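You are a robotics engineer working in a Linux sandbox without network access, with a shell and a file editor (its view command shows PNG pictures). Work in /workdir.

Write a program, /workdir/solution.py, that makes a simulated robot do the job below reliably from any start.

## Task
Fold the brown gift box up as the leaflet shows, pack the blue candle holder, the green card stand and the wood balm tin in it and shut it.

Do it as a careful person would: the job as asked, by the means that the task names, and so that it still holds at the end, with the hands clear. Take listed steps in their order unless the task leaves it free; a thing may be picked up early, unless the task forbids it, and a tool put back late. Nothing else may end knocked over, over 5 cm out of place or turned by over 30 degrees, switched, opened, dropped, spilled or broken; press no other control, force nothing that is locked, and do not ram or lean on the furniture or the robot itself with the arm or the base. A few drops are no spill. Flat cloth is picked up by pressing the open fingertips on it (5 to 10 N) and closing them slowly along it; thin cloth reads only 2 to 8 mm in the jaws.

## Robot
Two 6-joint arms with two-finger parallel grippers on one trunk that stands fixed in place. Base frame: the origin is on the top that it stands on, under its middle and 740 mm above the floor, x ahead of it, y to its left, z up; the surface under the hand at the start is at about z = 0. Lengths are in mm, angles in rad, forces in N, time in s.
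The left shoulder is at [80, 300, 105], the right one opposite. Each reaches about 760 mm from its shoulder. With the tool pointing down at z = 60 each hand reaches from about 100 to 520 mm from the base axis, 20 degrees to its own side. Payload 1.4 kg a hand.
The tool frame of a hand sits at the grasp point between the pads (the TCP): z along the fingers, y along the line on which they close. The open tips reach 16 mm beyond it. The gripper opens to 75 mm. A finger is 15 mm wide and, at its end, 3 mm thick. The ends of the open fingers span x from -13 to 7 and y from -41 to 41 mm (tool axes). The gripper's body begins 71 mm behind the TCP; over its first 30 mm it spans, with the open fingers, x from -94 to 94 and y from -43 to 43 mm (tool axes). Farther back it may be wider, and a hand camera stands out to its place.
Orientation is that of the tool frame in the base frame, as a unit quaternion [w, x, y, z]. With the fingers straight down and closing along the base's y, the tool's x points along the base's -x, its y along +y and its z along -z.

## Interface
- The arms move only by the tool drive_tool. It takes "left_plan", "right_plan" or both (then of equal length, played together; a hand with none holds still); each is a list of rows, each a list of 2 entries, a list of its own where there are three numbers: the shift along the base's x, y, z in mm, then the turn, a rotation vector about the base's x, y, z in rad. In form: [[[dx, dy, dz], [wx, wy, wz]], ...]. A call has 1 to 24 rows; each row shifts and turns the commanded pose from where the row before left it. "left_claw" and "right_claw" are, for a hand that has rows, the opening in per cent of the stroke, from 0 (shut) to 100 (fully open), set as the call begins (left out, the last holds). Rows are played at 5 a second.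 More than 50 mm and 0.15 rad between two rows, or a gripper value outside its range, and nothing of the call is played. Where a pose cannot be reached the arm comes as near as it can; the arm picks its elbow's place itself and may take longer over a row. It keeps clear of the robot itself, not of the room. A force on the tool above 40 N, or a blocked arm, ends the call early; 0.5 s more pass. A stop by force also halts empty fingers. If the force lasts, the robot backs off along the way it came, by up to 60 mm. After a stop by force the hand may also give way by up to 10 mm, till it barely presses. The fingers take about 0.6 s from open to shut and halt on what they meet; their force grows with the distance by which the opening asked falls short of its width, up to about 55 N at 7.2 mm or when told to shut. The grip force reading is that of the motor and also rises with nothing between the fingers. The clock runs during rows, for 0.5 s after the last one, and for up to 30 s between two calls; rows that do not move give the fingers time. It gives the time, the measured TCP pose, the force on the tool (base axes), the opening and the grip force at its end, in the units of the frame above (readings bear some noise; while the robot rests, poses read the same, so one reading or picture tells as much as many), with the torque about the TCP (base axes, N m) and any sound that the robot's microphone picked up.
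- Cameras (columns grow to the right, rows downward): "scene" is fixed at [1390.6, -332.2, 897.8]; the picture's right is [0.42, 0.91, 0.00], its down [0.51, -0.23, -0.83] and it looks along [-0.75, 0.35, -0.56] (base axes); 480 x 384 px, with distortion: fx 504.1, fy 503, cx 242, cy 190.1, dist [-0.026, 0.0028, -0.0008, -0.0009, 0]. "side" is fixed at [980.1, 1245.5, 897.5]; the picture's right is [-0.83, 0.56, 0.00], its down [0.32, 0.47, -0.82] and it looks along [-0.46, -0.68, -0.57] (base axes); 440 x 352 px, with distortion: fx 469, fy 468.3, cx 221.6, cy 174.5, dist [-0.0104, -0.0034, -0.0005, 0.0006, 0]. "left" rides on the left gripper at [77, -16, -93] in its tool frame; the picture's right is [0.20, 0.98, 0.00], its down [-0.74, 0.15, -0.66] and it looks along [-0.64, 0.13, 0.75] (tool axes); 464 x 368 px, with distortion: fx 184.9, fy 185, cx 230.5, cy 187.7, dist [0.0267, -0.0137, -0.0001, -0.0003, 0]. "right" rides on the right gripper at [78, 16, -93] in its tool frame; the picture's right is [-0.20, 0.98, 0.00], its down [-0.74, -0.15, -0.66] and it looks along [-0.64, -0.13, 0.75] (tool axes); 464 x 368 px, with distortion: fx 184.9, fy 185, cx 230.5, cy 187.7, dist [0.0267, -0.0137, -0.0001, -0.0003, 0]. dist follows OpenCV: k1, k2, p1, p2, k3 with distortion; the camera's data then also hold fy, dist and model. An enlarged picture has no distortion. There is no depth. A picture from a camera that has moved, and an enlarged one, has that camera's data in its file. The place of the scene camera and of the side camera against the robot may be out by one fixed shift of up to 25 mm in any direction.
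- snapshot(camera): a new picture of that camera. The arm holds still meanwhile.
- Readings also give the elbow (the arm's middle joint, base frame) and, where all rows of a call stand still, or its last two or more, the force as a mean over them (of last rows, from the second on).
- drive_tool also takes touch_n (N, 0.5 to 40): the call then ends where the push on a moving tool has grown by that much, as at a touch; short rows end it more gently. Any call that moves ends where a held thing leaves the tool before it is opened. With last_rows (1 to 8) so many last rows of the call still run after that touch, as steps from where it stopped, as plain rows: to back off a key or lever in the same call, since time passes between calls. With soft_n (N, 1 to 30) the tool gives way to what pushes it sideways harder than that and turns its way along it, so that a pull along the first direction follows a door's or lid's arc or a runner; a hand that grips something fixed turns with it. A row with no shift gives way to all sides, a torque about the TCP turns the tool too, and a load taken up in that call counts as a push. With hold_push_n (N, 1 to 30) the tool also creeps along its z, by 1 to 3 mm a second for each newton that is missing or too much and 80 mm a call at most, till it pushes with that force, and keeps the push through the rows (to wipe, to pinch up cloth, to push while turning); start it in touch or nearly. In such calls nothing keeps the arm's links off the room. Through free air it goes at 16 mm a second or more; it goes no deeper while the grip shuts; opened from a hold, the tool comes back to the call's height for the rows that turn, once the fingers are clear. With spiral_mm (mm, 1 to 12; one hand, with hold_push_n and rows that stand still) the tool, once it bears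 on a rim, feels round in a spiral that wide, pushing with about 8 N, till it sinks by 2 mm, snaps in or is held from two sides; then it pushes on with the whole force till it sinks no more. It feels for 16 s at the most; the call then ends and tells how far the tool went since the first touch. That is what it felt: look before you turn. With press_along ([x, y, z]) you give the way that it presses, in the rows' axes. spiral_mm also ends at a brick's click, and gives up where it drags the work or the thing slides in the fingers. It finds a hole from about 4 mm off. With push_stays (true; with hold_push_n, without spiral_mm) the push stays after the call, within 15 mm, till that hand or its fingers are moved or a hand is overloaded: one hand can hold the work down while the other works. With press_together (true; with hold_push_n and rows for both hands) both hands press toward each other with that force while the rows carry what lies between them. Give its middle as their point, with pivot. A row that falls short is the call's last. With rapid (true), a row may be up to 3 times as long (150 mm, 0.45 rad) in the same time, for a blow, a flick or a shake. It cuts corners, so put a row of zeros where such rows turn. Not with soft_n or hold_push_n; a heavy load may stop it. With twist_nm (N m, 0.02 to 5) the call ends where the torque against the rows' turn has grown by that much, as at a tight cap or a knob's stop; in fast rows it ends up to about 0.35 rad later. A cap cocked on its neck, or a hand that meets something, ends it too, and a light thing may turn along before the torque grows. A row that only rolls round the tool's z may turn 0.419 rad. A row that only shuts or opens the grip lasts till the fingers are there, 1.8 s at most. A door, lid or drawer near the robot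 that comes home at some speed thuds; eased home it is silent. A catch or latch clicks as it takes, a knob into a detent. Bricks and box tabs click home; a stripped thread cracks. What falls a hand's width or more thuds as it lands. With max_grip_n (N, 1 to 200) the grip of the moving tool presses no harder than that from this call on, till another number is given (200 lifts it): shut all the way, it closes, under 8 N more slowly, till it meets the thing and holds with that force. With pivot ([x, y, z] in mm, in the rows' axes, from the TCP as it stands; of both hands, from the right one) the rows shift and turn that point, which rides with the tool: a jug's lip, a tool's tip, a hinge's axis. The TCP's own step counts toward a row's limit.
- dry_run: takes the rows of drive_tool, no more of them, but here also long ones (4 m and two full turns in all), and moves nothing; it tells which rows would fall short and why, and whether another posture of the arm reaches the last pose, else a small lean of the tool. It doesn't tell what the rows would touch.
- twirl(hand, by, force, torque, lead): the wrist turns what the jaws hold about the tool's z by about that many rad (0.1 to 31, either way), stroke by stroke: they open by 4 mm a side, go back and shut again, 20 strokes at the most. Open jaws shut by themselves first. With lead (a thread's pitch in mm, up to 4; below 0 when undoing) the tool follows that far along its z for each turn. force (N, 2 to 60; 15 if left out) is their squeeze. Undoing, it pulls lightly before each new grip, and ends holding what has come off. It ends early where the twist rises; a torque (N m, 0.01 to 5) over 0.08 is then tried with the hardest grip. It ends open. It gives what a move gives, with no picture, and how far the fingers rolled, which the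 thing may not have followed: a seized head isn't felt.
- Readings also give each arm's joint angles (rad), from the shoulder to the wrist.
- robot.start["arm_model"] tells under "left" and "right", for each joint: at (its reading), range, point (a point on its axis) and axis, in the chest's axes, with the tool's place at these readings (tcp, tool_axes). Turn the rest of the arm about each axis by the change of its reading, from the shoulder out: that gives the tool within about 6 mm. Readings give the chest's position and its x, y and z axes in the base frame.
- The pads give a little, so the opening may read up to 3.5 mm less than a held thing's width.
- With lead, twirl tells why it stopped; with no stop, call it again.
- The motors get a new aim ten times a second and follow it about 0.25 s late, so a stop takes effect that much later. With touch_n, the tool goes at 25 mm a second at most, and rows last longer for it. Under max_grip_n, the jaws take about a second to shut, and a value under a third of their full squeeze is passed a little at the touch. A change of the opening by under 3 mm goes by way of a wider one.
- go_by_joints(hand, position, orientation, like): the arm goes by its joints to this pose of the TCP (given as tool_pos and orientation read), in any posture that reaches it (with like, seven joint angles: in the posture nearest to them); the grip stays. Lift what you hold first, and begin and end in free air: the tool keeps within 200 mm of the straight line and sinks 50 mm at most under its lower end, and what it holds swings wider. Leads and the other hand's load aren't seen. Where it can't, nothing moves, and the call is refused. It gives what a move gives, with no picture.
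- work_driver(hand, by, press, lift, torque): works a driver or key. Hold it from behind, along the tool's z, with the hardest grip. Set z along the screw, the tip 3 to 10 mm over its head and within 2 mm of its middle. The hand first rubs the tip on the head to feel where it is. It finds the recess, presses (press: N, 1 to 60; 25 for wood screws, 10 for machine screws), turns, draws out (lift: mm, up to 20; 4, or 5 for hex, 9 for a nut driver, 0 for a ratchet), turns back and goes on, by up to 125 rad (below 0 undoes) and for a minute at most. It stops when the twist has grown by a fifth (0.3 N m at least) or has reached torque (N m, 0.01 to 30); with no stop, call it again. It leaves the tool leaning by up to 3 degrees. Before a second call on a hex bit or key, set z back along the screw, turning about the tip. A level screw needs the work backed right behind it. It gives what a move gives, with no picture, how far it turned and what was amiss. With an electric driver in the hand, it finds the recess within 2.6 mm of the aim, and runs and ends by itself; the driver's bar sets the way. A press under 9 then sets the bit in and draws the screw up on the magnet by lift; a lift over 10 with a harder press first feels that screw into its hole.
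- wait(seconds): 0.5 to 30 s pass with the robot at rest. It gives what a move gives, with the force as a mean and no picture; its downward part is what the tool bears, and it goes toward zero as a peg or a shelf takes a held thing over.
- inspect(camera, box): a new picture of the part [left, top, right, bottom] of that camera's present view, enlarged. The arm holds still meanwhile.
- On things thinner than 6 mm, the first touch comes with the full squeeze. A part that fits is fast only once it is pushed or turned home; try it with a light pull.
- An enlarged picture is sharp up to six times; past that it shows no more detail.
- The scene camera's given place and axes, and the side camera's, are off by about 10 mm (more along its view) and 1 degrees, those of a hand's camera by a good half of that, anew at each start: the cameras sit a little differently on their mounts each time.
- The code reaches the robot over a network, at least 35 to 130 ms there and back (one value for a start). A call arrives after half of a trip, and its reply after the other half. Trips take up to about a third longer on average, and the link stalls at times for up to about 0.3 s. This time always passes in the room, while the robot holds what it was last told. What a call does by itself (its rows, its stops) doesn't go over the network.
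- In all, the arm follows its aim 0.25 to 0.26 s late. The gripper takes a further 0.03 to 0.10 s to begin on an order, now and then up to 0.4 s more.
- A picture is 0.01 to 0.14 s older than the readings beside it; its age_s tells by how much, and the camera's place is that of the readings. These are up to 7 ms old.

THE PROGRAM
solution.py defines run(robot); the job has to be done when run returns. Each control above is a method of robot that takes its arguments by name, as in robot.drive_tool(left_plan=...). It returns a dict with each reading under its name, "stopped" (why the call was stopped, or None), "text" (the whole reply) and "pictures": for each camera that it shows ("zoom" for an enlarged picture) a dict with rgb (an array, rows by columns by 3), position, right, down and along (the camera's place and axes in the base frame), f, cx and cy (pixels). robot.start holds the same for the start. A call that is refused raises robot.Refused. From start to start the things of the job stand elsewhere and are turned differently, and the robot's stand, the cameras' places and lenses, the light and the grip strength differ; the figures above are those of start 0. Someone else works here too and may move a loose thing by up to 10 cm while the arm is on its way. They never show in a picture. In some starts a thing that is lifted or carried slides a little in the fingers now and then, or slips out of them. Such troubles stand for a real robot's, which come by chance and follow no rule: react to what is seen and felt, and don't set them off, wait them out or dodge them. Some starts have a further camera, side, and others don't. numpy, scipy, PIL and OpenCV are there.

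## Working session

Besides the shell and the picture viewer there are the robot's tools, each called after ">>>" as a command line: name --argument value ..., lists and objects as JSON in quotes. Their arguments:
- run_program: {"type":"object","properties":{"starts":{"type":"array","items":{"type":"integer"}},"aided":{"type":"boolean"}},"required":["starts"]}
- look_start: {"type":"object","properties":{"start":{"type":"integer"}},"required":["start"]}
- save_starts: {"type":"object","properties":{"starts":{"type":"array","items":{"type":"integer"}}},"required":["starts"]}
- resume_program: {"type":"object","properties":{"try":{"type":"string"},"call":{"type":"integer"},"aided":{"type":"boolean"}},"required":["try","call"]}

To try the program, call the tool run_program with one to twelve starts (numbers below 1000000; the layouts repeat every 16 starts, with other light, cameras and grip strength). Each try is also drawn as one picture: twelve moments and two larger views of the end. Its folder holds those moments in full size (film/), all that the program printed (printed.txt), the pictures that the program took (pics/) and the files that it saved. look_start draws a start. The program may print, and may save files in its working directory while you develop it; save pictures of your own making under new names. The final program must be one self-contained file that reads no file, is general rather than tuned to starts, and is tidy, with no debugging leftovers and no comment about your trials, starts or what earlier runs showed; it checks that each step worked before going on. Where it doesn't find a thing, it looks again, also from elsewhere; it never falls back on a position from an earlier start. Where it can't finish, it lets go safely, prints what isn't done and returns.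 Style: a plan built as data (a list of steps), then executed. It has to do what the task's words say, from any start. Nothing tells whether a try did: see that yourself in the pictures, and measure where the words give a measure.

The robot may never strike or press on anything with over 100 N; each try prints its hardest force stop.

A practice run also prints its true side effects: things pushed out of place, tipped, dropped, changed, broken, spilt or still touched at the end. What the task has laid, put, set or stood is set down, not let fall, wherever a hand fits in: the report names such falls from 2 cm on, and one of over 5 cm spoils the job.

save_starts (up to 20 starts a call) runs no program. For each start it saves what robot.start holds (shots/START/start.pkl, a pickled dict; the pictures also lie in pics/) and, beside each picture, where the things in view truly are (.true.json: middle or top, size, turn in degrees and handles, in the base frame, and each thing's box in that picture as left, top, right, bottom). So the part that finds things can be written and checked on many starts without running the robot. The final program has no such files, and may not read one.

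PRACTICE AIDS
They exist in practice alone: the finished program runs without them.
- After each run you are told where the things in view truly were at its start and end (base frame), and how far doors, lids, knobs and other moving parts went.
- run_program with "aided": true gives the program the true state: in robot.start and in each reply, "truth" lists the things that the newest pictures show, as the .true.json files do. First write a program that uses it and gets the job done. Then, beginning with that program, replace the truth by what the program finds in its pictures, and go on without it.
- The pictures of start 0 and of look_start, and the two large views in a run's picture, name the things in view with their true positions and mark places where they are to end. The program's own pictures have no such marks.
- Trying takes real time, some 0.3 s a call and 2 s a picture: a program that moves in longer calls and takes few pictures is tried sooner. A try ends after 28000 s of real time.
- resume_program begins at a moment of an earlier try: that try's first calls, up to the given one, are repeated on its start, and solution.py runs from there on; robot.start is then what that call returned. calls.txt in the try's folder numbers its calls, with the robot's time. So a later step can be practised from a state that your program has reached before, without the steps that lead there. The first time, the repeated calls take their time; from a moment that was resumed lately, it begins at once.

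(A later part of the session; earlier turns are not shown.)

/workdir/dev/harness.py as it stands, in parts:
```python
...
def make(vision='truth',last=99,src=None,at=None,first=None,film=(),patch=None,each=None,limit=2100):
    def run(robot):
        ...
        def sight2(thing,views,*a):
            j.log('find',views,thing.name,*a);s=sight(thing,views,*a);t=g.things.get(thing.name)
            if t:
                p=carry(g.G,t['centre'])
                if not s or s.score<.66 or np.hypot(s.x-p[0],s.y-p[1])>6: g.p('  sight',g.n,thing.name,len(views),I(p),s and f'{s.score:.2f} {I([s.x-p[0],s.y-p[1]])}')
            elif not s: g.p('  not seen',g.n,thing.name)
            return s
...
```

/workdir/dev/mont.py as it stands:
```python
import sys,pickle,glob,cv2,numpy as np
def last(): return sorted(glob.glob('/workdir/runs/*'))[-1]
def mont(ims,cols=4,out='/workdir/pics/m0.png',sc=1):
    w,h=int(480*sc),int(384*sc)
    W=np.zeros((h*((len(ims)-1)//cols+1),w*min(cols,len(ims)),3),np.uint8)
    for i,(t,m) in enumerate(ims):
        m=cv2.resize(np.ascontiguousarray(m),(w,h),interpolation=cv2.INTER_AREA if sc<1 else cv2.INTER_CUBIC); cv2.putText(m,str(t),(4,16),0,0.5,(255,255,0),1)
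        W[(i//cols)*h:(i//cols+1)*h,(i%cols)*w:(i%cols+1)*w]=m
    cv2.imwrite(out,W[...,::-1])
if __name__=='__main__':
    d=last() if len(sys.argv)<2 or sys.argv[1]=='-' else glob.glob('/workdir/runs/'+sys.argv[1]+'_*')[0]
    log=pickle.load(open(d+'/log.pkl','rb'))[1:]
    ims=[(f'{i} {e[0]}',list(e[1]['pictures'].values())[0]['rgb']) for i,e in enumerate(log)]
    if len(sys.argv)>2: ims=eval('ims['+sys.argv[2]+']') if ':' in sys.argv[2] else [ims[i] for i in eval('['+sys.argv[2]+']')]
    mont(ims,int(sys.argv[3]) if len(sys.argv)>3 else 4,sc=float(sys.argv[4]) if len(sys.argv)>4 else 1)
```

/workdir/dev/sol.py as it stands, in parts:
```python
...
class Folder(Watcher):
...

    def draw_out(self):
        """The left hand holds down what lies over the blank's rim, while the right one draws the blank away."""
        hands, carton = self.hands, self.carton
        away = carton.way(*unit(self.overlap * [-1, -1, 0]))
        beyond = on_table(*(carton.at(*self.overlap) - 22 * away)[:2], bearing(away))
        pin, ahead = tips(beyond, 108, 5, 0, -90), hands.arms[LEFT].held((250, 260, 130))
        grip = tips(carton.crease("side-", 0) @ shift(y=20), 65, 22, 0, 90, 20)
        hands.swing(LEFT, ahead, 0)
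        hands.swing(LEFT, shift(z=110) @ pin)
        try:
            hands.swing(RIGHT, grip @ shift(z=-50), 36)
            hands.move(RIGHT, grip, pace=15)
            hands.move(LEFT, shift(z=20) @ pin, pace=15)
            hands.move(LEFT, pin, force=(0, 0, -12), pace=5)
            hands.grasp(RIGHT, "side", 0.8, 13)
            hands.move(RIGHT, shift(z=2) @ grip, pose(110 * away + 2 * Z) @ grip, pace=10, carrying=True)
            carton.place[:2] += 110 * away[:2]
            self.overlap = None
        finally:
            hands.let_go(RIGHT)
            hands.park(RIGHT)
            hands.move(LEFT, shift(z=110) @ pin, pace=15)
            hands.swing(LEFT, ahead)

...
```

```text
truly, at the end (base frame, mm): brown gift box middle [293.0, 223.0, 2.0], turned -85.0 degrees; blue candle holder middle [268.0, 184.0, 13.0], turned -56.0 degrees; brown gift box inside top [295.0, 223.0, 3.0], turned -85.0 degrees; green card stand middle [291.0, 259.0, 13.0], turned 3.0 degrees; wood balm tin middle [339.0, 191.0, 13.0], turned -28.0 degrees; brown gift box lid middle [298.0, 223.0, 49.0], turned to 91.2 degrees (shut 90.0, open 0.0); brown gift box wall top middle [215.0, 216.0, 51.0], turned to 89.4 degrees (shut 90.0, open 0.0); brown gift box right lid wing middle [301.0, 145.0, 31.0], turned to 103.3 degrees (shut 90.0, open 0.0); brown gift box lid flap middle [222.0, 217.0, 28.0], turned to 88.9 degrees (shut 90.0, open 0.0); brown gift box inner wall middle [218.0, 217.0, 26.0], turned to 89.8 degrees (shut 90.0, open 0.0); brown gift box right side middle [300.0, 136.0, 26.0], turned to 89.2 degrees (shut 90.0, open 0.0); brown gift box right front ear middle [219.0, 159.0, 26.0], turned to 89.6 degrees (shut 90.0, open 0.0); brown gift box front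 wall middle [211.0, 216.0, 26.0], turned to 89.4 degrees (shut 90.0, open 0.0); blue t-shirt middle [208.0, -283.0, 31.0], its own corners (two of the hem, then the upper outer ends) [[285.0, -276.0, 1.0], [213.0, -286.0, 1.0], [157.0, -182.0, 1.0], [262.0, -358.0, 1.0]], the middle of its top edge [123.0, -259.0, 5.0], 20% lying open; brown gift box left front ear middle [210.0, 274.0, 26.0], turned to 89.6 degrees (shut 90.0, open 0.0); brown gift box right back ear middle [376.0, 170.0, 26.0], turned to 89.7 degrees (shut 90.0, open 0.0)
truly, parts that move: brown gift box front wall turns from 90 (shut) to 0 (open) degrees: -0 at the start, -2 to 90.6 on the way, 89.4 at the end; brown gift box wall top turns from 90 (shut) to 0 (open) degrees: -0 at the start, -0.4 to 97.5 on the way, 89.4 at the end; brown gift box right side turns from 90 (shut) to 0 (open) degrees: 0 at the start, 0 to 149.4 on the way, 89.2 at the end; brown gift box right front ear turns from 90 (shut) to 0 (open) degrees: -0 at the start, -27.1 to 160.1 on the way, 89.6 at the end; brown gift box inner wall turns from 90 (shut) to 0 (open) degrees: -0 at the start, -0.1 to 106 on the way, 89.8 at the end; brown gift box left side turns from 90 (shut) to 0 (open) degrees: 0 at the start, 0 to 148.9 on the way, 89.2 at the end; brown gift box left front ear turns from 90 (shut) to 0 (open) degrees: -0 at the start, -25.2 to 164.5 on the way, 89.6 at the end; brown gift box back wall turns from 90 (shut) to 0 (open) degrees: -0 at the start, -1.3 to 90.5 on the way, 89.6 at the end

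start 149: the program ran to its end; ended at 1357 s after 848 calls; force stops 1, the hardest at 40 N; side effects: none; picture: runs/069_start149/film.png
truly, at the start (base frame, mm): brown gift box middle [338.0, 247.0, 2.0], turned 113.0 degrees; blue candle holder middle [324.0, -17.0, 14.0], turned 84.0 degrees; brown gift box inside top [336.0, 246.0, 3.0], turned 113.0 degrees; green card stand middle [409.0, -26.0, 14.0], turned 84.0 degrees; wood balm tin middle [494.0, -34.0, 14.0], turned 84.0 degrees; folded green t-shirt middle [455.0, -245.0, 31.0], turned 91.0 degrees; brown gift box front wall middle [436.0, 288.0, 2.0], turned to -0.0 degrees (shut 90.0, open 0.0); folded green t-shirt middle [445.0, -249.0, 10.0], turned 89.0 degrees; brown gift box wall top middle [462.0, 299.0, 2.0], turned to -0.0 degrees (shut 90.0, open 0.0); brown gift box inner wall middle [487.0, 309.0, 2.0], turned to 0.0 degrees (shut 90.0, open 0.0); brown gift box right front ear middle [394.0, 391.0, 2.0], turned to -0.0 degrees (shut 90.0, open 0.0); brown gift box right side middle [295.0, 349.0, 2.0], turned to 0.0 degrees (shut 90.0, open 0.0); brown gift box left front ear middle [480.0, 186.0, 2.0], turned to -0.0 degrees (shut 90.0, open 0.0); brown gift box left side middle [381.0, 144.0, 2.0], turned to 0.0 degrees (shut 90.0, open 0.0); blue t-shirt middle [208.0, -283.0, 31.0], its own corners (two of the hem, then the upper outer ends) [[285.0, -276.0, 1.0], [213.0, -286.0, 1.0], [157.0, -182.0, 1.0], [262.0, -358.0, 1.0]], the middle of its top edge [123.0, -259.0, 5.0], 20% lying open; brown gift box back wall middle [240.0, 205.0, 2.0], turned to -0.0 degrees (shut 90.0, open 0.0)
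truly, at the end (base frame, mm): brown gift box middle [322.0, 217.0, 2.0], turned -91.0 degrees; brown gift box inside top [324.0, 217.0, 3.0], turned -91.0 degrees; wood balm tin middle [359.0, 184.0, 13.0], turned 128.0 degrees; brown gift box lid middle [327.0, 217.0, 50.0], turned to 90.1 degrees (shut 90.0, open 0.0); brown gift box wall top middle [244.0, 219.0, 51.0], turned to 90.2 degrees (shut 90.0, open 0.0); brown gift box lid flap middle [251.0, 219.0, 29.0], turned to 90.2 degrees (shut 90.0, open 0.0); brown gift box right lid wing middle [322.0, 140.0, 31.0], turned to 103.4 degrees (shut 90.0, open 0.0); brown gift box inner wall middle [248.0, 219.0, 26.0], turned to 89.0 degrees (shut 90.0, open 0.0); brown gift box front wall middle [241.0, 219.0, 26.0], turned to 89.4 degrees (shut 90.0, open 0.0); brown gift box right front ear middle [243.0, 162.0, 26.0], turned to 89.6 degrees (shut 90.0, open 0.0); brown gift box right side middle [320.0, 131.0, 26.0], turned to 89.2 degrees (shut 90.0, open 0.0); brown gift box left front ear middle [245.0, 277.0, 26.0], turned to 89.6 degrees (shut 90.0, open 0.0); brown gift box left lid wing middle [326.0, 300.0, 31.0], turned to 87.7 degrees (shut 90.0, open 0.0); folded green t-shirt middle [455.0, -245.0, 31.0], turned 91.0 degrees; blue t-shirt middle [208.0, -283.0, 31.0], its own corners (two of the hem, then the upper outer ends) [[285.0, -276.0, 1.0], [213.0, -286.0, 1.0], [157.0, -182.0, 1.0], [262.0, -358.0, 1.0]], the middle of its top edge [123.0, -259.0, 5.0], 20% lying open; brown gift box back wall middle [404.0, 216.0, 26.0], turned to 90.5 degrees (shut 90.0, open 0.0)
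truly, parts that move: brown gift box front wall turns from 90 (shut) to 0 (open) degrees: -0 at the start, -1.9 to 90.6 on the way, 89.4 at the end; brown gift box wall top turns from 90 (shut) to 0 (open) degrees: -0 at the start, -0.2 to 98.4 on the way, 90.2 at the end; brown gift box inner wall turns from 90 (shut) to 0 (open) degrees: 0 at the start, -0.2 to 109.2 on the way, 89 at the end; brown gift box right front ear turns from 90 (shut) to 0 (open) degrees: -0 at the start, -28.7 to 159.1 on the way, 89.6 at the end; brown gift box right side turns from 90 (shut) to 0 (open) degrees: 0 at the start, 0 to 150.1 on the way, 89.2 at the end; brown gift box left front ear turns from 90 (shut) to 0 (open) degrees: -0 at the start, -26.8 to 164.4 on the way, 89.6 at the end; brown gift box left side turns from 90 (shut) to 0 (open) degrees: 0 at the start, 0 to 149.5 on the way, 89.2 at the end; brown gift box back wall turns from 90 (shut) to 0 (open) degrees: -0 at the start, -1.4 to 90.5 on the way, 90.5 at the end

start 130: the program ran to its end; ended at 1355 s after 845 calls; force stops 1, the hardest at 40 N; side effects: none; picture: runs/069_start130/film.png
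truly, at the start (base frame, mm): brown gift box middle [465.0, 265.0, 2.0], turned 89.0 degrees; blue candle holder middle [344.0, -30.0, 14.0], turned -102.0 degrees; brown gift box inside top [463.0, 265.0, 3.0], turned 89.0 degrees; green card stand middle [261.0, -12.0, 14.0], turned -102.0 degrees; wood balm tin middle [178.0, 6.0, 14.0], turned -102.0 degrees; folded green t-shirt middle [455.0, -245.0, 31.0], turned 91.0 degrees; folded green t-shirt middle [445.0, -249.0, 10.0], turned 89.0 degrees; brown gift box back wall middle [359.0, 268.0, 2.0], turned to -0.0 degrees (shut 90.0, open 0.0); brown gift box right back ear middle [362.0, 379.0, 2.0], turned to 0.0 degrees (shut 90.0, open 0.0); brown gift box right side middle [467.0, 376.0, 2.0], turned to 0.0 degrees (shut 90.0, open 0.0); brown gift box lid middle [258.0, 270.0, 2.0], turned to 0.0 degrees (shut 90.0, open 0.0); brown gift box left back ear middle [357.0, 157.0, 2.0], turned to 0.0 degrees (shut 90.0, open 0.0); brown gift box left side middle [462.0, 154.0, 2.0], turned to 0.0 degrees (shut 90.0, open 0.0); brown gift box right lid wing middle [257.0, 371.0, 2.0], turned to 0.0 degrees (shut 90.0, open 0.0); blue t-shirt middle [208.0, -283.0, 31.0], its own corners (two of the hem, then the upper outer ends) [[285.0, -276.0, 1.0], [213.0, -286.0, 1.0], [157.0, -182.0, 1.0], [262.0, -358.0, 1.0]], the middle of its top edge [123.0, -259.0, 5.0], 20% lying open; brown gift box front wall middle [571.0, 263.0, 2.0], turned to -0.0 degrees (shut 90.0, open 0.0)
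truly, at the end (base frame, mm): brown gift box middle [297.0, 224.0, 2.0], turned -88.0 degrees; blue candle holder middle [268.0, 188.0, 13.0], turned -59.0 degrees; brown gift box inside top [299.0, 224.0, 3.0], turned -88.0 degrees; green card stand middle [299.0, 260.0, 13.0], turned 3.0 degrees; brown gift box lid middle [301.0, 224.0, 49.0], turned to 90.9 degrees (shut 90.0, open 0.0); brown gift box wall top middle [218.0, 221.0, 51.0], turned to 88.9 degrees (shut 90.0, open 0.0); brown gift box right lid wing middle [301.0, 146.0, 30.0], turned to 103.4 degrees (shut 90.0, open 0.0); brown gift box lid flap middle [225.0, 221.0, 27.0], turned to 89.4 degrees (shut 90.0, open 0.0); brown gift box inner wall middle [222.0, 221.0, 27.0], turned to 90.3 degrees (shut 90.0, open 0.0); brown gift box right front ear middle [220.0, 163.0, 26.0], turned to 89.6 degrees (shut 90.0, open 0.0); brown gift box right side middle [300.0, 137.0, 26.0], turned to 89.3 degrees (shut 90.0, open 0.0); brown gift box front wall middle [215.0, 221.0, 26.0], turned to 89.4 degrees (shut 90.0, open 0.0); blue t-shirt middle [208.0, -283.0, 31.0], its own corners (two of the hem, then the upper outer ends) [[285.0, -276.0, 1.0], [213.0, -286.0, 1.0], [157.0, -182.0, 1.0], [262.0, -358.0, 1.0]], the middle of its top edge [123.0, -259.0, 5.0], 20% lying open; brown gift box left front ear middle [217.0, 278.0, 26.0], turned to 89.6 degrees (shut 90.0, open 0.0); brown gift box right back ear middle [377.0, 167.0, 26.0], turned to 90.2 degrees (shut 90.0, open 0.0); brown gift box left lid wing middle [296.0, 306.0, 30.0], turned to 87.8 degrees (shut 90.0, open 0.0)
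truly, parts that move: brown gift box back wall turns from 90 (shut) to 0 (open) degrees: -0 at the start, -1.4 to 90.5 on the way, 90.5 at the end; brown gift box right back ear turns from 90 (shut) to 0 (open) degrees: 0 at the start, -26.9 to 172 on the way, 90.2 at the end; brown gift box right side turns from 90 (shut) to 0 (open) degrees: 0 at the start, 0 to 149.2 on the way, 89.3 at the end; brown gift box lid turns from 90 (shut) to 0 (open) degrees: 0 at the start, -0.5 to 90.9 on the way, 90.9 at the end; brown gift box left back ear turns from 90 (shut) to 0 (open) degrees: 0 at the start, -19.4 to 172 on the way, 91.8 at the end; brown gift box left side turns from 90 (shut) to 0 (open) degrees: 0 at the start, 0 to 146.7 on the way, 89.3 at the end; brown gift box right lid wing turns from 90 (shut) to 0 (open) degrees: 0 at the start, 0 to 172 on the way, 103.4 at the end; brown gift box front wall turns from 90 (shut) to 0 (open) degrees: -0 at the start, -2.4 to 90.7 on the way, 89.4 at the end

start 139: the program ran to its end; ended at 1283 s after 792 calls; force stops 0; side effects: none; picture: runs/069_start139/film.png
truly, at the start (base frame, mm): brown gift box middle [450.0, 256.0, 2.0], turned 110.0 degrees; blue candle holder middle [275.0, -37.0, 14.0], turned 97.0 degrees; brown gift box inside top [449.0, 255.0, 3.0], turned 110.0 degrees; green card stand middle [360.0, -27.0, 14.0], turned 97.0 degrees; wood balm tin middle [444.0, -16.0, 14.0], turned 97.0 degrees; folded green t-shirt middle [455.0, -245.0, 31.0], turned 91.0 degrees; brown gift box right side middle [412.0, 360.0, 2.0], turned to 0.0 degrees (shut 90.0, open 0.0); folded green t-shirt middle [445.0, -249.0, 10.0], turned 89.0 degrees; brown gift box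 right back ear middle [313.0, 324.0, 2.0], turned to 0.0 degrees (shut 90.0, open 0.0); brown gift box back wall middle [350.0, 219.0, 2.0], turned to -0.0 degrees (shut 90.0, open 0.0); brown gift box front wall middle [550.0, 292.0, 2.0], turned to -0.0 degrees (shut 90.0, open 0.0); brown gift box right front ear middle [513.0, 397.0, 2.0], turned to -0.0 degrees (shut 90.0, open 0.0); brown gift box left side middle [488.0, 151.0, 2.0], turned to 0.0 degrees (shut 90.0, open 0.0); brown gift box wall top middle [576.0, 302.0, 2.0], turned to -0.0 degrees (shut 90.0, open 0.0); blue t-shirt middle [208.0, -283.0, 31.0], its own corners (two of the hem, then the upper outer ends) [[285.0, -276.0, 1.0], [213.0, -286.0, 1.0], [157.0, -182.0, 1.0], [262.0, -358.0, 1.0]], the middle of its top edge [123.0, -259.0, 5.0], 20% lying open; brown gift box right lid wing middle [218.0, 279.0, 2.0], turned to 0.0 degrees (shut 90.0, open 0.0)
truly, at the end (base frame, mm): brown gift box middle [310.0, 223.0, 2.0], turned -89.0 degrees; brown gift box inside top [311.0, 223.0, 3.0], turned -89.0 degrees; green card stand middle [307.0, 257.0, 13.0], turned -178.0 degrees; wood balm tin middle [346.0, 189.0, 13.0], turned 146.0 degrees; brown gift box lid middle [314.0, 223.0, 50.0], turned to 90.1 degrees (shut 90.0, open 0.0); brown gift box wall top middle [231.0, 222.0, 51.0], turned to 89.0 degrees (shut 90.0, open 0.0); brown gift box right lid wing middle [313.0, 146.0, 31.0], turned to 103.4 degrees (shut 90.0, open 0.0); brown gift box lid flap middle [238.0, 222.0, 29.0], turned to 90.2 degrees (shut 90.0, open 0.0); brown gift box inner wall middle [235.0, 222.0, 27.0], turned to 90.2 degrees (shut 90.0, open 0.0); brown gift box right side middle [311.0, 136.0, 26.0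], turned to 89.2 degrees (shut 90.0, open 0.0); brown gift box right front ear middle [232.0, 164.0, 26.0], turned to 89.6 degrees (shut 90.0, open 0.0); brown gift box front wall middle [228.0, 222.0, 26.0], turned to 89.4 degrees (shut 90.0, open 0.0); brown gift box left front ear middle [230.0, 279.0, 26.0], turned to 89.6 degrees (shut 90.0, open 0.0); brown gift box right back ear middle [389.0, 166.0, 26.0], turned to 90.0 degrees (shut 90.0, open 0.0); brown gift box left lid wing middle [310.0, 306.0, 31.0], turned to 87.7 degrees (shut 90.0, open 0.0); brown gift box back wall middle [391.0, 225.0, 26.0], turned to 90.5 degrees (shut 90.0, open 0.0)
truly, parts that move: brown gift box right side turns from 90 (shut) to 0 (open) degrees: 0 at the start, 0 to 149.9 on the way, 89.2 at the end; brown gift box right back ear turns from 90 (shut) to 0 (open) degrees: 0 at the start, -28 to 172 on the way, 90 at the end; brown gift box back wall turns from 90 (shut) to 0 (open) degrees: -0 at the start, -1.6 to 90.5 on the way, 90.5 at the end; brown gift box front wall turns from 90 (shut) to 0 (open) degrees: -0 at the start, -1.8 to 90.7 on the way, 89.4 at the end; brown gift box right front ear turns from 90 (shut) to 0 (open) degrees: -0 at the start, -27.9 to 161.7 on the way, 89.6 at the end; brown gift box left side turns from 90 (shut) to 0 (open) degrees: 0 at the start, 0 to 146.2 on the way, 89.2 at the end; brown gift box wall top turns from 90 (shut) to 0 (open) degrees: -0 at the start, -0.2 to 98.5 on the way, 89 at the end; brown gift box right lid wing turns from 90 (shut) to 0 (open) degrees: 0 at the start, 0 to 172 on the way, 103.4 at the end

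start 128: the program ran to its end; ended at 1464 s after 917 calls; force stops 1, the hardest at 40 N; side effects: none; picture: runs/069_start128/film.png
truly, at the start (base frame, mm): brown gift box middle [383.0, 250.0, 2.0], turned 94.0 degrees; blue candle holder middle [334.0, -29.0, 14.0], turned 89.0 degrees; brown gift box inside top [381.0, 250.0, 3.0], turned 94.0 degrees; green card stand middle [419.0, -31.0, 14.0], turned 89.0 degrees; wood balm tin middle [504.0, -33.0, 14.0], turned 89.0 degrees; folded green t-shirt middle [455.0, -245.0, 31.0], turned 91.0 degrees; folded green t-shirt middle [445.0, -249.0, 10.0], turned 89.0 degrees; brown gift box right side middle [375.0, 361.0, 2.0], turned to 0.0 degrees (shut 90.0, open 0.0); brown gift box front wall middle [489.0, 258.0, 2.0], turned to -0.0 degrees (shut 90.0, open 0.0); brown gift box right front ear middle [482.0, 368.0, 2.0], turned to -0.0 degrees (shut 90.0, open 0.0); brown gift box wall top middle [517.0, 260.0, 2.0], turned to -0.0 degrees (shut 90.0, open 0.0); brown gift box back wall middle [277.0, 243.0, 2.0], turned to -0.0 degrees (shut 90.0, open 0.0); brown gift box right back ear middle [270.0, 353.0, 2.0], turned to 0.0 degrees (shut 90.0, open 0.0); brown gift box inner wall middle [544.0, 261.0, 2.0], turned to 0.0 degrees (shut 90.0, open 0.0); brown gift box left side middle [391.0, 139.0, 2.0], turned to 0.0 degrees (shut 90.0, open 0.0); blue t-shirt middle [208.0, -283.0, 31.0], its own corners (two of the hem, then the upper outer ends) [[285.0, -276.0, 1.0], [213.0, -286.0, 1.0], [157.0, -182.0, 1.0], [262.0, -358.0, 1.0]], the middle of its top edge [123.0, -259.0, 5.0], 20% lying open
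truly, at the end (base frame, mm): brown gift box middle [295.0, 225.0, 2.0], turned -90.0 degrees; brown gift box inside top [297.0, 225.0, 3.0], turned -90.0 degrees; green card stand middle [291.0, 258.0, 13.0], turned 179.0 degrees; wood balm tin middle [329.0, 189.0, 13.0], turned 120.0 degrees; brown gift box lid middle [302.0, 225.0, 51.0], turned to 92.2 degrees (shut 90.0, open 0.0); brown gift box wall top middle [217.0, 226.0, 51.0], turned to 90.0 degrees (shut 90.0, open 0.0); brown gift box right lid wing middle [299.0, 147.0, 32.0], turned to 102.4 degrees (shut 90.0, open 0.0); brown gift box lid flap middle [225.0, 226.0, 31.0], turned to 87.3 degrees (shut 90.0, open 0.0); brown gift box right side middle [295.0, 139.0, 26.0], turned to 89.2 degrees (shut 90.0, open 0.0); brown gift box right front ear middle [217.0, 168.0, 26.0], turned to 89.6 degrees (shut 90.0, open 0.0); brown gift box inner wall middle [221.0, 226.0, 26.0], turned to 89.1 degrees (shut 90.0, open 0.0); brown gift box front wall middle [213.0, 226.0, 26.0], turned to 89.4 degrees (shut 90.0, open 0.0); brown gift box left lid wing middle [300.0, 325.0, 57.0], turned to -19.7 degrees (shut 90.0, open 0.0); blue t-shirt middle [208.0, -283.0, 31.0], its own corners (two of the hem, then the upper outer ends) [[285.0, -276.0, 1.0], [213.0, -286.0, 1.0], [157.0, -182.0, 1.0], [262.0, -358.0, 1.0]], the middle of its top edge [123.0, -259.0, 5.0], 20% lying open; brown gift box right back ear middle [374.0, 166.0, 26.0], turned to 89.4 degrees (shut 90.0, open 0.0); brown gift box left front ear middle [217.0, 283.0, 26.0], turned to 89.6 degrees (shut 90.0, open 0.0)
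truly, parts that move: brown gift box right side turns from 90 (shut) to 0 (open) degrees: 0 at the start, 0 to 150.1 on the way, 89.2 at the end; brown gift box front wall turns from 90 (shut) to 0 (open) degrees: -0 at the start, -2.8 to 90.6 on the way, 89.4 at the end; brown gift box right front ear turns from 90 (shut) to 0 (open) degrees: -0 at the start, -28.5 to 159.9 on the way, 89.6 at the end; brown gift box wall top turns from 90 (shut) to 0 (open) degrees: -0 at the start, -0.2 to 98.3 on the way, 90 at the end; brown gift box back wall turns from 90 (shut) to 0 (open) degrees: -0 at the start, -1.3 to 90.5 on the way, 87.4 at the end; brown gift box right back ear turns from 90 (shut) to 0 (open) degrees: 0 at the start, -28.6 to 172 on the way, 89.4 at the end; brown gift box inner wall turns from 90 (shut) to 0 (open) degrees: 0 at the start, -0.2 to 108.7 on the way, 89.1 at the end; brown gift box left side turns from 90 (shut) to 0 (open) degrees: 0 at the start, 0 to 148.4 on the way, 89.2 at the end

start 137: the program ran to its end; ended at 1288 s after 810 calls; force stops 0; side effects: none; picture: runs/069_start137/film.png
truly, at the start (base frame, mm): brown gift box middle [350.0, 282.0, 2.0], turned 101.0 degrees; blue candle holder middle [333.0, -25.0, 14.0], turned 96.0 degrees; brown gift box inside top [349.0, 282.0, 3.0], turned 101.0 degrees; green card stand middle [417.0, -16.0, 14.0], turned 96.0 degrees; wood balm tin middle [502.0, -8.0, 14.0], turned 96.0 degrees; folded green t-shirt middle [455.0, -245.0, 31.0], turned 91.0 degrees; brown gift box front wall middle [455.0, 302.0, 2.0], turned to -0.0 degrees (shut 90.0, open 0.0); folded green t-shirt middle [445.0, -249.0, 10.0], turned 89.0 degrees; brown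 gift box wall top middle [482.0, 307.0, 2.0], turned to -0.0 degrees (shut 90.0, open 0.0); brown gift box inner wall middle [509.0, 312.0, 2.0], turned to 0.0 degrees (shut 90.0, open 0.0); brown gift box right side middle [330.0, 391.0, 2.0], turned to 0.0 degrees (shut 90.0, open 0.0); brown gift box right front ear middle [435.0, 411.0, 2.0], turned to -0.0 degrees (shut 90.0, open 0.0); brown gift box left side middle [371.0, 173.0, 2.0], turned to 0.0 degrees (shut 90.0, open 0.0); brown gift box left front ear middle [476.0, 193.0, 2.0], turned to -0.0 degrees (shut 90.0, open 0.0); brown gift box back wall middle [246.0, 262.0, 2.0], turned to -0.0 degrees (shut 90.0, open 0.0); blue t-shirt middle [208.0, -283.0, 31.0], its own corners (two of the hem, then the upper outer ends) [[285.0, -276.0, 1.0], [213.0, -286.0, 1.0], [157.0, -182.0, 1.0], [262.0, -358.0, 1.0]], the middle of its top edge [123.0, -259.0, 5.0], 20% lying open
truly, at the end (base frame, mm): brown gift box middle [311.0, 220.0, 2.0], turned -89.0 degrees; blue candle holder middle [283.0, 184.0, 13.0], turned 121.0 degrees; brown gift box inside top [312.0, 220.0, 3.0], turned -89.0 degrees; green card stand middle [312.0, 257.0, 13.0], turned 179.0 degrees; wood balm tin middle [350.0, 187.0, 13.0], turned 129.0 degrees; brown gift box lid middle [315.0, 221.0, 49.0], turned to 90.3 degrees (shut 90.0, open 0.0); brown gift box wall top middle [232.0, 219.0, 51.0], turned to 89.2 degrees (shut 90.0, open 0.0); brown gift box right lid wing middle [314.0, 143.0, 31.0], turned to 103.4 degrees (shut 90.0, open 0.0); brown gift box lid flap middle [239.0, 219.0, 28.0], turned to 90.0 degrees (shut 90.0, open 0.0); brown gift box inner wall middle [236.0, 219.0, 26.0], turned to 90.0 degrees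 (shut 90.0, open 0.0); brown gift box right front ear middle [233.0, 161.0, 26.0], turned to 89.6 degrees (shut 90.0, open 0.0); brown gift box front wall middle [229.0, 219.0, 26.0], turned to 89.4 degrees (shut 90.0, open 0.0); brown gift box right side middle [312.0, 134.0, 26.0], turned to 89.2 degrees (shut 90.0, open 0.0); blue t-shirt middle [208.0, -283.0, 31.0], its own corners (two of the hem, then the upper outer ends) [[285.0, -276.0, 1.0], [213.0, -286.0, 1.0], [157.0, -182.0, 1.0], [262.0, -358.0, 1.0]], the middle of its top edge [123.0, -259.0, 5.0], 20% lying open; brown gift box left front ear middle [231.0, 276.0, 26.0], turned to 89.6 degrees (shut 90.0, open 0.0); brown gift box left lid wing middle [311.0, 303.0, 31.0], turned to 87.8 degrees (shut 90.0, open 0.0)
truly, parts that move: brown gift box front wall turns from 90 (shut) to 0 (open) degrees: -0 at the start, -2.1 to 90.6 on the way, 89.4 at the end; brown gift box wall top turns from 90 (shut) to 0 (open) degrees: -0 at the start, -0.2 to 98.7 on the way, 89.2 at the end; brown gift box inner wall turns from 90 (shut) to 0 (open) degrees: 0 at the start, -0.1 to 109.1 on the way, 90 at the end; brown gift box right side turns from 90 (shut) to 0 (open) degrees: 0 at the start, 0 to 149.3 on the way, 89.2 at the end; brown gift box right front ear turns from 90 (shut) to 0 (open) degrees: -0 at the start, -27.1 to 159.4 on the way, 89.6 at the end; brown gift box left side turns from 90 (shut) to 0 (open) degrees: 0 at the start, 0 to 149.7 on the way, 89.2 at the end; brown gift box left front ear turns from 90 (shut) to 0 (open) degrees: -0 at the start, -27.7 to 163.8 on the way, 89.6 at the end; brown gift box back wall turns from 90 (shut) to 0 (open) degrees: -0 at the start, -1.3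 to 90.5 on the way, 90.5 at the end

start 140: the program ran to its end; ended at 1295 s after 795 calls; force stops 0; side effects: none; picture: runs/069_start140/film.png
truly, at the start (base frame, mm): brown gift box middle [295.0, 246.0, 2.0], turned 110.0 degrees; blue candle holder middle [317.0, -15.0, 14.0], turned 85.0 degrees; brown gift box inside top [293.0, 246.0, 3.0], turned 110.0 degrees; green card stand middle [401.0, -22.0, 14.0], turned 85.0 degrees; wood balm tin middle [486.0, -29.0, 14.0], turned 85.0 degrees; folded green t-shirt middle [455.0, -245.0, 31.0], turned 91.0 degrees; brown gift box front wall middle [394.0, 283.0, 2.0], turned to -0.0 degrees (shut 90.0, open 0.0); brown gift box wall top middle [421.0, 293.0, 2.0], turned to 0.0 degrees (shut 90.0, open 0.0); brown gift box inner wall middle [446.0, 303.0, 2.0], turned to 0.0 degrees (shut 90.0, open 0.0); folded green t-shirt middle [445.0, -249.0, 10.0], turned 89.0 degrees; brown gift box right front ear middle [357.0, 388.0, 2.0], turned to -0.0 degrees (shut 90.0, open 0.0); brown gift box left front ear middle [434.0, 180.0, 2.0], turned to -0.0 degrees (shut 90.0, open 0.0); brown gift box right side middle [256.0, 351.0, 2.0], turned to -0.0 degrees (shut 90.0, open 0.0); brown gift box left side middle [333.0, 142.0, 2.0], turned to -0.0 degrees (shut 90.0, open 0.0); blue t-shirt middle [208.0, -283.0, 31.0], its own corners (two of the hem, then the upper outer ends) [[285.0, -276.0, 1.0], [213.0, -286.0, 1.0], [157.0, -182.0, 1.0], [262.0, -358.0, 1.0]], the middle of its top edge [123.0, -259.0, 5.0], 20% lying open; brown gift box back wall middle [195.0, 209.0, 2.0], turned to -0.0 degrees (shut 90.0, open 0.0)
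truly, at the end (base frame, mm): brown gift box middle [313.0, 225.0, 2.0], turned -87.0 degrees; blue candle holder middle [283.0, 197.0, 13.0], turned 122.0 degrees; brown gift box inside top [315.0, 226.0, 3.0], turned -87.0 degrees; green card stand middle [311.0, 263.0, 13.0], turned -177.0 degrees; wood balm tin middle [349.0, 195.0, 13.0], turned 133.0 degrees; brown gift box lid middle [318.0, 226.0, 50.0], turned to 90.0 degrees (shut 90.0, open 0.0); brown gift box wall top middle [235.0, 221.0, 51.0], turned to 88.7 degrees (shut 90.0, open 0.0); brown gift box right lid wing middle [319.0, 148.0, 31.0], turned to 103.4 degrees (shut 90.0, open 0.0); brown gift box lid flap middle [242.0, 222.0, 29.0], turned to 90.3 degrees (shut 90.0, open 0.0); brown gift box inner wall middle [238.0, 221.0, 27.0], turned to 90.5 degrees (shut 90.0, open 0.0); brown gift box right side middle [318.0, 139.0, 26.0], turned to 89.2 degrees (shut 90.0, open 0.0); brown gift box right front ear middle [238.0, 164.0, 26.0], turned to 89.6 degrees (shut 90.0, open 0.0); brown gift box front wall middle [231.0, 221.0, 26.0], turned to 89.4 degrees (shut 90.0, open 0.0); brown gift box left front ear middle [232.0, 279.0, 26.0], turned to 89.6 degrees (shut 90.0, open 0.0); brown gift box right back ear middle [394.0, 170.0, 26.0], turned to 90.2 degrees (shut 90.0, open 0.0); folded green t-shirt middle [455.0, -245.0, 31.0], turned 91.0 degrees
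truly, parts that move: brown gift box front wall turns from 90 (shut) to 0 (open) degrees: -0 at the start, -2 to 90.6 on the way, 89.4 at the end; brown gift box wall top turns from 90 (shut) to 0 (open) degrees: 0 at the start, -0.2 to 98.2 on the way, 88.7 at the end; brown gift box inner wall turns from 90 (shut) to 0 (open) degrees: 0 at the start, -0.1 to 110.9 on the way, 90.5 at the end; brown gift box right front ear turns from 90 (shut) to 0 (open) degrees: -0 at the start, -28.7 to 157.7 on the way, 89.6 at the end; brown gift box left front ear turns from 90 (shut) to 0 (open) degrees: -0 at the start, -25.4 to 163.7 on the way, 89.6 at the end; brown gift box right side turns from 90 (shut) to 0 (open) degrees: -0 at the start, -0 to 150.1 on the way, 89.2 at the end; brown gift box left side turns from 90 (shut) to 0 (open) degrees: -0 at the start, -0 to 148.9 on the way, 89.2 at the end; brown gift box back wall turns from 90 (shut) to 0 (open) degrees: -0 at the start, -1.5 to 90.5 on the way, 90.5 at the end
```

```bash
cd /workdir; cp dev/sol.py sol_069.py; sed -i "s/| grep -v \"held thing left/| grep -vE \"ERR -?[0-3] -?[0-3] -?[012] .'(flap|fe.)': -?([0-9]|1[0-2]).\$\" | grep -v \"^  draw\" | grep -v \"held thing left/" e; ./e; grep "^  draw" runs/069_start131/out.txt | sed 's/draw_out//' | cut -c7-130; cat dev/film.py
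```

```text
== runs/069_start128 steps: 0 1x3 3 4x2 5 6 7 8 9 10 12 14 15 16 17x2 18x2 19x2 20 21x2 22 23 24 25x3 
  !! 95 crease:992 (left hand):  40 N 
17 crease n531 | 228 229 -138 w+=62 ERR -4 1 0 {}
  sight 656 wood balm tin 1 513 -38 14 None
  > pack the blue candle holder: the left hand missed the blue candle holder
  sight 694 wood balm tin 1 513 -38 14 None
  sight 725 blue candle holder 1 298 179 13 None
  sight 756 blue candle holder 1 298 179 13 None
  sight 756 green card stand 1 315 252 13 None
  sight 770 wood balm tin 2 359 188 13 0.65 -2 1
23 pack n777 | 310 219 -171  ERR -2 -0 -1 {'flap': -15}
  glance 793 0.67 229  ERR -0 -1 0 {'flap': -7, 'w-': -21}
  glance 811 0.35 148  ERR 1 -3 1 {'back': 10, 'lid': 9, 'flap': -7, 'w-': 8}
  glance 820 0.41 113  ERR -3 -2 -0 {'flap': -7, 'w-': 92}
LEFT UNDONE press the lid shut
real 1942 cpu 86
== runs/069_start130 steps: 0 1x2 3 4x3 5 6 7 8 9 10 12 14 15 16 17x2 18x3 19x2 20 21 22 23 24 
  !! 173 crease:992 (left hand):  40 N 
  sight 684 green card stand 1 272 -9 14 None
  sight 684 wood balm tin 1 189 9 14 None
  sight 715 blue candle holder 1 296 181 13 None
  sight 746 blue candle holder 1 296 181 13 None
  sight 746 green card stand 1 318 254 13 None
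24 bring n845 | 297 224 -178 back=90 flap=89 lid=91 w+=103 w-=88 ERR -2 -3 0 {'w+': -9, 'w-': 17}
DONE
real 1794 cpu 73
== runs/069_start131 steps: 0 1x2 2 3 
3 turn n191 | 386 321 -103 s-=87 ERR -14 3 0 {'s-': -25}
real 502 cpu 14
== runs/069_start137 steps: 0 1x2 3 4x2 5 6 7 8 9 10 12 14 15 16 17x2 18x3 19x2 20 21 22 23 24 
  sight 659 blue candle holder 1 331 -19 14 0.65 2 -1
  sight 659 wood balm tin 1 500 -0 14 None
  sight 690 blue candle holder 1 295 181 13 None
  sight 721 blue candle holder 1 295 181 13 None
  sight 721 green card stand 1 315 254 13 None
24 bring n810 | 311 220 -179 back=90 flap=90 lid=90 w+=103 w-=88 ERR -1 -1 1 {'flap': -14, 'w-': 19}
DONE
real 1717 cpu 71
== runs/069_start139 steps: 0 1x2 3 4x2 5 6 7 8 9 10 12 14 15 16 17x2 18x3 19x2 20 21 22 23 24 
  sight 641 wood balm tin 1 436 -13 14 None
  sight 672 blue candle holder 1 294 183 13 None
  sight 703 blue candle holder 1 294 183 13 None
  sight 703 green card stand 1 312 254 13 None
23 pack n724 | 327 215 -172  ERR -1 -1 0 {'flap': -14}
  glance 753 0.72 387  ERR 1 -1 1 {'flap': -7, 'w+': 8}
  share 792 0.54 347  ERR -2 -0 1 {'w-': 18}
24 bring n792 | 310 223 -179 back=90 flap=90 lid=90 w+=103 w-=88 ERR -2 -0 1 {'w-': 18}
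DONE
real 1712 cpu 72
== runs/069_start140 steps: 0 1x2 3 4x2 5 6 7 8 9 10 12 14 15 16 17x2 18x3 19x2 20 21 22 23 24 
  sight 644 wood balm tin 1 481 -26 14 None
  sight 675 blue candle holder 1 296 183 13 None
  sight 706 blue candle holder 1 296 183 13 None
  sight 706 green card stand 1 315 254 13 None
24 bring n795 | 313 225 -177 back=90 flap=90 lid=90 w+=103 w-=88 ERR -1 -2 -0 {'w-': 16}
DONE
real 1743 cpu 71
== runs/069_start145 steps: 0 1x3 3 4x3 5 6 7 8 9 10 12 14 15 16 17x2 18x3 19x3 20 21 22 23 24 
  !! 95 crease:992 (left hand):  40 N 
  !! 205 crease:992 (left hand):  40 N 
  sight 721 green card stand 1 296 -2 14 None
  sight 721 wood balm tin 1 211 -1 14 None
  sight 752 blue candle holder 1 295 179 13 None
  sight 783 blue candle holder 1 295 179 13 None
  sight 783 green card stand 1 314 253 13 None
  glance 820 0.53 258  ERR 2 -0 -1 {'flap': -8, 'w+': 9}
24 bring n882 | 293 224 -178 back=89 be-=90 flap=88 lid=92 w+=103 w-=88 ERR 0 -1 0 {'flap': -19, 'w-': 18}
DONE
real 1838 cpu 79
== runs/069_start148 steps: 0 1x2 3 4x3 5 6 7 8 9 10 12 14 15 16 17x2 18x4 19x3 20 21 22 23 24 
  !! 173 crease:992 (left hand):  40 N 
  sight 722 green card stand 1 280 -11 14 None
  sight 722 wood balm tin 1 195 -7 14 None
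21 pack n743 | 315 213 -172  ERR -0 -1 1 {'flap': -14}
  sight 753 blue candle holder 1 295 178 13 None
22 pack n774 | 316 213 -172  ERR -1 -2 1 {'flap': -16}
  sight 784 blue candle holder 1 295 178 13 None
  sight 784 green card stand 1 313 253 13 None
23 pack n805 | 316 213 -172  ERR -1 -2 1 {'flap': -17}
  glance 821 0.68 206  ERR 7 -1 1 {'flap': -8}
  glance 848 0.62 280  ERR -1 -3 -0 {'flap': -8, 'w+': 8}
  glance 858 0.65 341  ERR 3 -2 -0 {'flap': -9, 'w+': 20}
24 bring n883 | 293 223 -175 back=90 be-=90 flap=89 lid=91 w+=103 w-=88 ERR -0 -2 -0 {'flap': -13, 'w+': -8, 'w-': 18}
DONE
real 1869 cpu 81
== runs/069_start149 steps: 0 1x2 3 4x2 5 6 7 8 9 10 12 14 15 16 17x2 18x3 19x2 20 21 22 23 24x2 
  !! 511 crease:992 (left hand):  40 N 
  sight 655 wood balm tin 1 489 -36 14 None
  sight 686 blue candle holder 1 299 179 13 None
  sight 717 blue candle holder 1 299 179 13 None
  sight 717 green card stand 1 312 253 13 None
  > bring the lid down, wings and flap inside: injected
24 bring n848 | 322 217 179 back=90 flap=90 lid=90 w-=88 ERR -1 -1 -1 {'w+': -10, 'w-': 16}
DONE
real 1845 cpu 79
 128 184 :1063 L -2 -0 0 F -2 -1 -1 o0 None
 133 188 :1064 L -1 -1 0 F -1 -0 2 o0 [-117.0, 273.0, 31.0]
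 136 191 :1066 R -1 -1 1 F 1 1 1 o36 [-117.0, 273.0, 31.0]
 139 193 :1067 R -2 -1 1 F -2 -2 -1 o36 [-117.0, 273.0, 31.0]
 142 196 :1068 L 0 0 1 F 0 0 1 o0 [-117.0, 273.0, 29.0]
 145 198 :1069 L -7 -4 -2 F -4 -2 22 o0 [-118.0, 271.0, 26.0]
 148 200 :1070 grasp:785 R -1 -0 1 F -2 -3 0 o2 [-118.0, 271.0, 26.0]
 151 204 :1071 R -15 7 2 F -10 -3 1 o2 [-93.0, 273.0, 24.0]
 154 206 :1075 let_go:813 R -6 2 -1 F 0 3 1 o2 [-93.0, 273.0, 24.0]
 157 207 :1075 let_go:814 R -1 1 -3 F -2 -2 -1 o24 [-95.0, 275.0, 24.0]
 160 208 :1075 let_go:815 R 1 2 -2 F 4 3 0 o24 [-95.0, 275.0, 24.0]
 163 210 :1075 let_go:817 R 1 1 1 F -3 -3 -2 o24 [-95.0, 275.0, 24.0]
 166 213 :1076 park:802 R 1 1 -0 F 0 -0 -1 o75 [-95.0, 275.0, 24.0]
 169 214 :1076 park:803 L 6 -3 -2 F 2 0 7 o0 R 1 1 -0 F -2 0 -1 o75 [-95.0, 275.0, 24.0]
 172 217 :1077 L -0 -1 -1 F 0 0 -0 o0 [-97.0, 275.0, 24.0]
 175 221 :1078 L -2 0 0 F -1 0 -1 o0 [-97.0, 275.0, 24.0]
"""python3 dev/film.py RUN cam slice cols scale"""
import sys,glob; sys.path.insert(0,'/workdir/dev')
from harness import *
from mont import mont
d=glob.glob('/workdir/runs/'+sys.argv[1])[0]
ims=[(t,unpack(p)['rgb']) for t,c,p in stream(d+'/film.pkl') if sys.argv[2] in(c,'both')]
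print(len(ims));a=sys.argv[3]
mont(eval('ims['+a+']') if ':' in a else [m for m in ims if int(m[0].split()[0]) in eval('['+a+']')],int(sys.argv[4]),sc=float(sys.argv[5]))
```

```bash
cd /workdir; sed -i 's/if not s or s.score<.66/if (not s and len(views)>1) or s and (s.score<.66/; s/s.y-p\[1\])>6: g.p/s.y-p[1])>6): g.p/' dev/harness.py; ./t 069_start128 778 832 | grep -vE "views_of|park" | sed -E 's/^([0-9]+) [0-9]+ shut//; s/ (tuck|hold_lid|hold_wing|touch_lid)//' | cut -c1-120; grep -E "^1[89]|^20" runs/069_start128/out.txt; python3 dev/film.py 069_start131 both 145,151,175 3 1; for s in 130 137 139 140 145 148 149; do grep -oE "w-=-?[0-9]+" <(grep -v "^#" runs/069_start$s/trace.txt) | tail -7 | tr '\n' ' '; echo; done
```

```text
:1475 :1395 L 0 -2 -0 F 4 -0 -2 o40 | 310 219 -171 
:1475 :1395 L 0 -2 0 F -2 1 0 o40 | 310 219 -171 
:1475 :1395 L -0 0 0 F 2 0 -1 o2 | 307 225 -173 w-=72
:1475 :1399 L 3 1 -4 F -1 -0 3 o2 | 304 221 -174 back=68 lid=16 w-=75
:1475 :1403 R -1 -0 -1 F 3 1 -1 o40 | 304 221 -174 
:1475 :1405 R 0 0 -1 F 4 1 0 o40 | 304 221 -174 
:1475 :1406 R -0 4 -0 F 4 6 -1 o40 | 302 232 -176 w+=115 w-=79
:1475 :1407 R 2 3 -1 F 4 6 -0 o24 | 303 231 -173 back=64 lid=20 w+=134
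:1475 :1408 R 0 3 -1 F 2 5 1 o5 | 301 233 -175 w+=172
:1475 :1409 R 0 3 -1 F 1 6 2 o5 | 301 233 -175 
:1475 :1411 L 2 -3 -5 F 2 -1 0 o28 | 301 235 -175 back=67 lid=17 w-=66
:1475 :1412 L -3 -1 -2 F -1 0 -2 o28 | 294 233 -173 
:1475 :1413 L -1 -2 0 F 2 1 -1 o0 | 294 233 -173 w-=55
:1476 L -1 -0 -0 F -2 -1 0 o0 | 294 234 -174 
:1479 R -5 1 3 F -1 2 0 o4 | 308 242 178 t1 back=90 lid=21 w-=44
:1482 L -1 -1 -2 F -3 -0 0 o0 | 305 240 179 t1 
:1483 :1468 L 2 2 0 F -1 -2 1 o0 R 1 -1 -0 F -1 1 -0 o4 | 305 240 179 t1 w-=56
:1484 :1468 L 6 5 1 F 0 -1 0 o0 R -5 2 1 F -2 1 2 o4 | 311 239 179 t3 lid=49 w-=46
:1485 L -2 -9 -5 F -0 -0 -4 o0 | 309 254 -178 t11 lid=44 w-=-12
:1487 R 0 0 0 F -1 -1 1 o4 | 302 240 -178 t5 lid=61 w-=-4
:1490 L -0 2 -0 F -0 -1 -2 o0 | 301 239 -178 t4 
:1491 L -2 -0 1 F 2 1 2 o0 | 301 237 -177 t3 flap=89
:1492 :1468 L 4 -2 -1 F 2 1 0 o0 R -3 1 0 F -3 -2 1 o4 | 304 235 -178 t3 flap=114 lid=68
:1493 :1468 L 5 -2 -2 F 2 -1 0 o0 R -3 2 2 F -2 1 2 o4 | 305 234 -178 t3 flap=105 lid=82
:1497 :1436 L 2 -2 -1 F 1 -0 -1 o0 | 296 236 -176 t3 flap=96
:1497 :1437 L 2 -1 -1 F 0 0 1 o0 | 296 236 -176 t3 
:1501 R 1 -1 3 F -1 -2 1 o32 | 295 235 -176 flap=93 w+=154
:1503 R 3 -2 6 F -1 -3 2 o32 | 295 227 -180 flap=92 w+=148
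:1503 R 2 -2 7 F 0 -4 1 o32 | 295 225 -180 w+=104
:1504 R -0 -0 -10 F -0 -1 -2 o32 | 295 225 -180 
:1505 :1445 L -1 2 -1 F -2 1 3 o0 | 295 225 -180 lid=86 w-=-6
:1505 :1445 L -1 2 0 F -0 1 2 o0 | 295 225 -180 flap=90 lid=89 w+=103 w-=-13
18 crease the second wing n556 t896 c3 | 226 229 -138 w-=21
18 crease the second wing n574 t926 c1 | 220 236 -140 w-=55
19 crease the flap n599 t966 c2 | 221 237 -139 flap=22
19 crease the flap n617 t996 c1 | 225 248 -140 flap=65
20 raise the back wall n646 t1049 c3 | 310 219 -171 back=24 ERR -3 0 -1 {'flap': -9}
32
w-=62 w-=71 w-=74 w-=77 w-=70 w-=108 w-=87 
w-=71 w-=67 w-=72 w-=76 w-=67 w-=106 w-=87 
w-=66 w-=73 w-=75 w-=77 w-=66 w-=108 w-=86 
w-=66 w-=73 w-=77 w-=66 w-=107 w-=105 w-=87 
w-=97 w-=70 w-=73 w-=77 w-=70 w-=108 w-=87 
w-=66 w-=72 w-=77 w-=67 w-=103 w-=106 w-=87 
w-=69 w-=72 w-=73 w-=76 w-=69 w-=107 w-=86 
```

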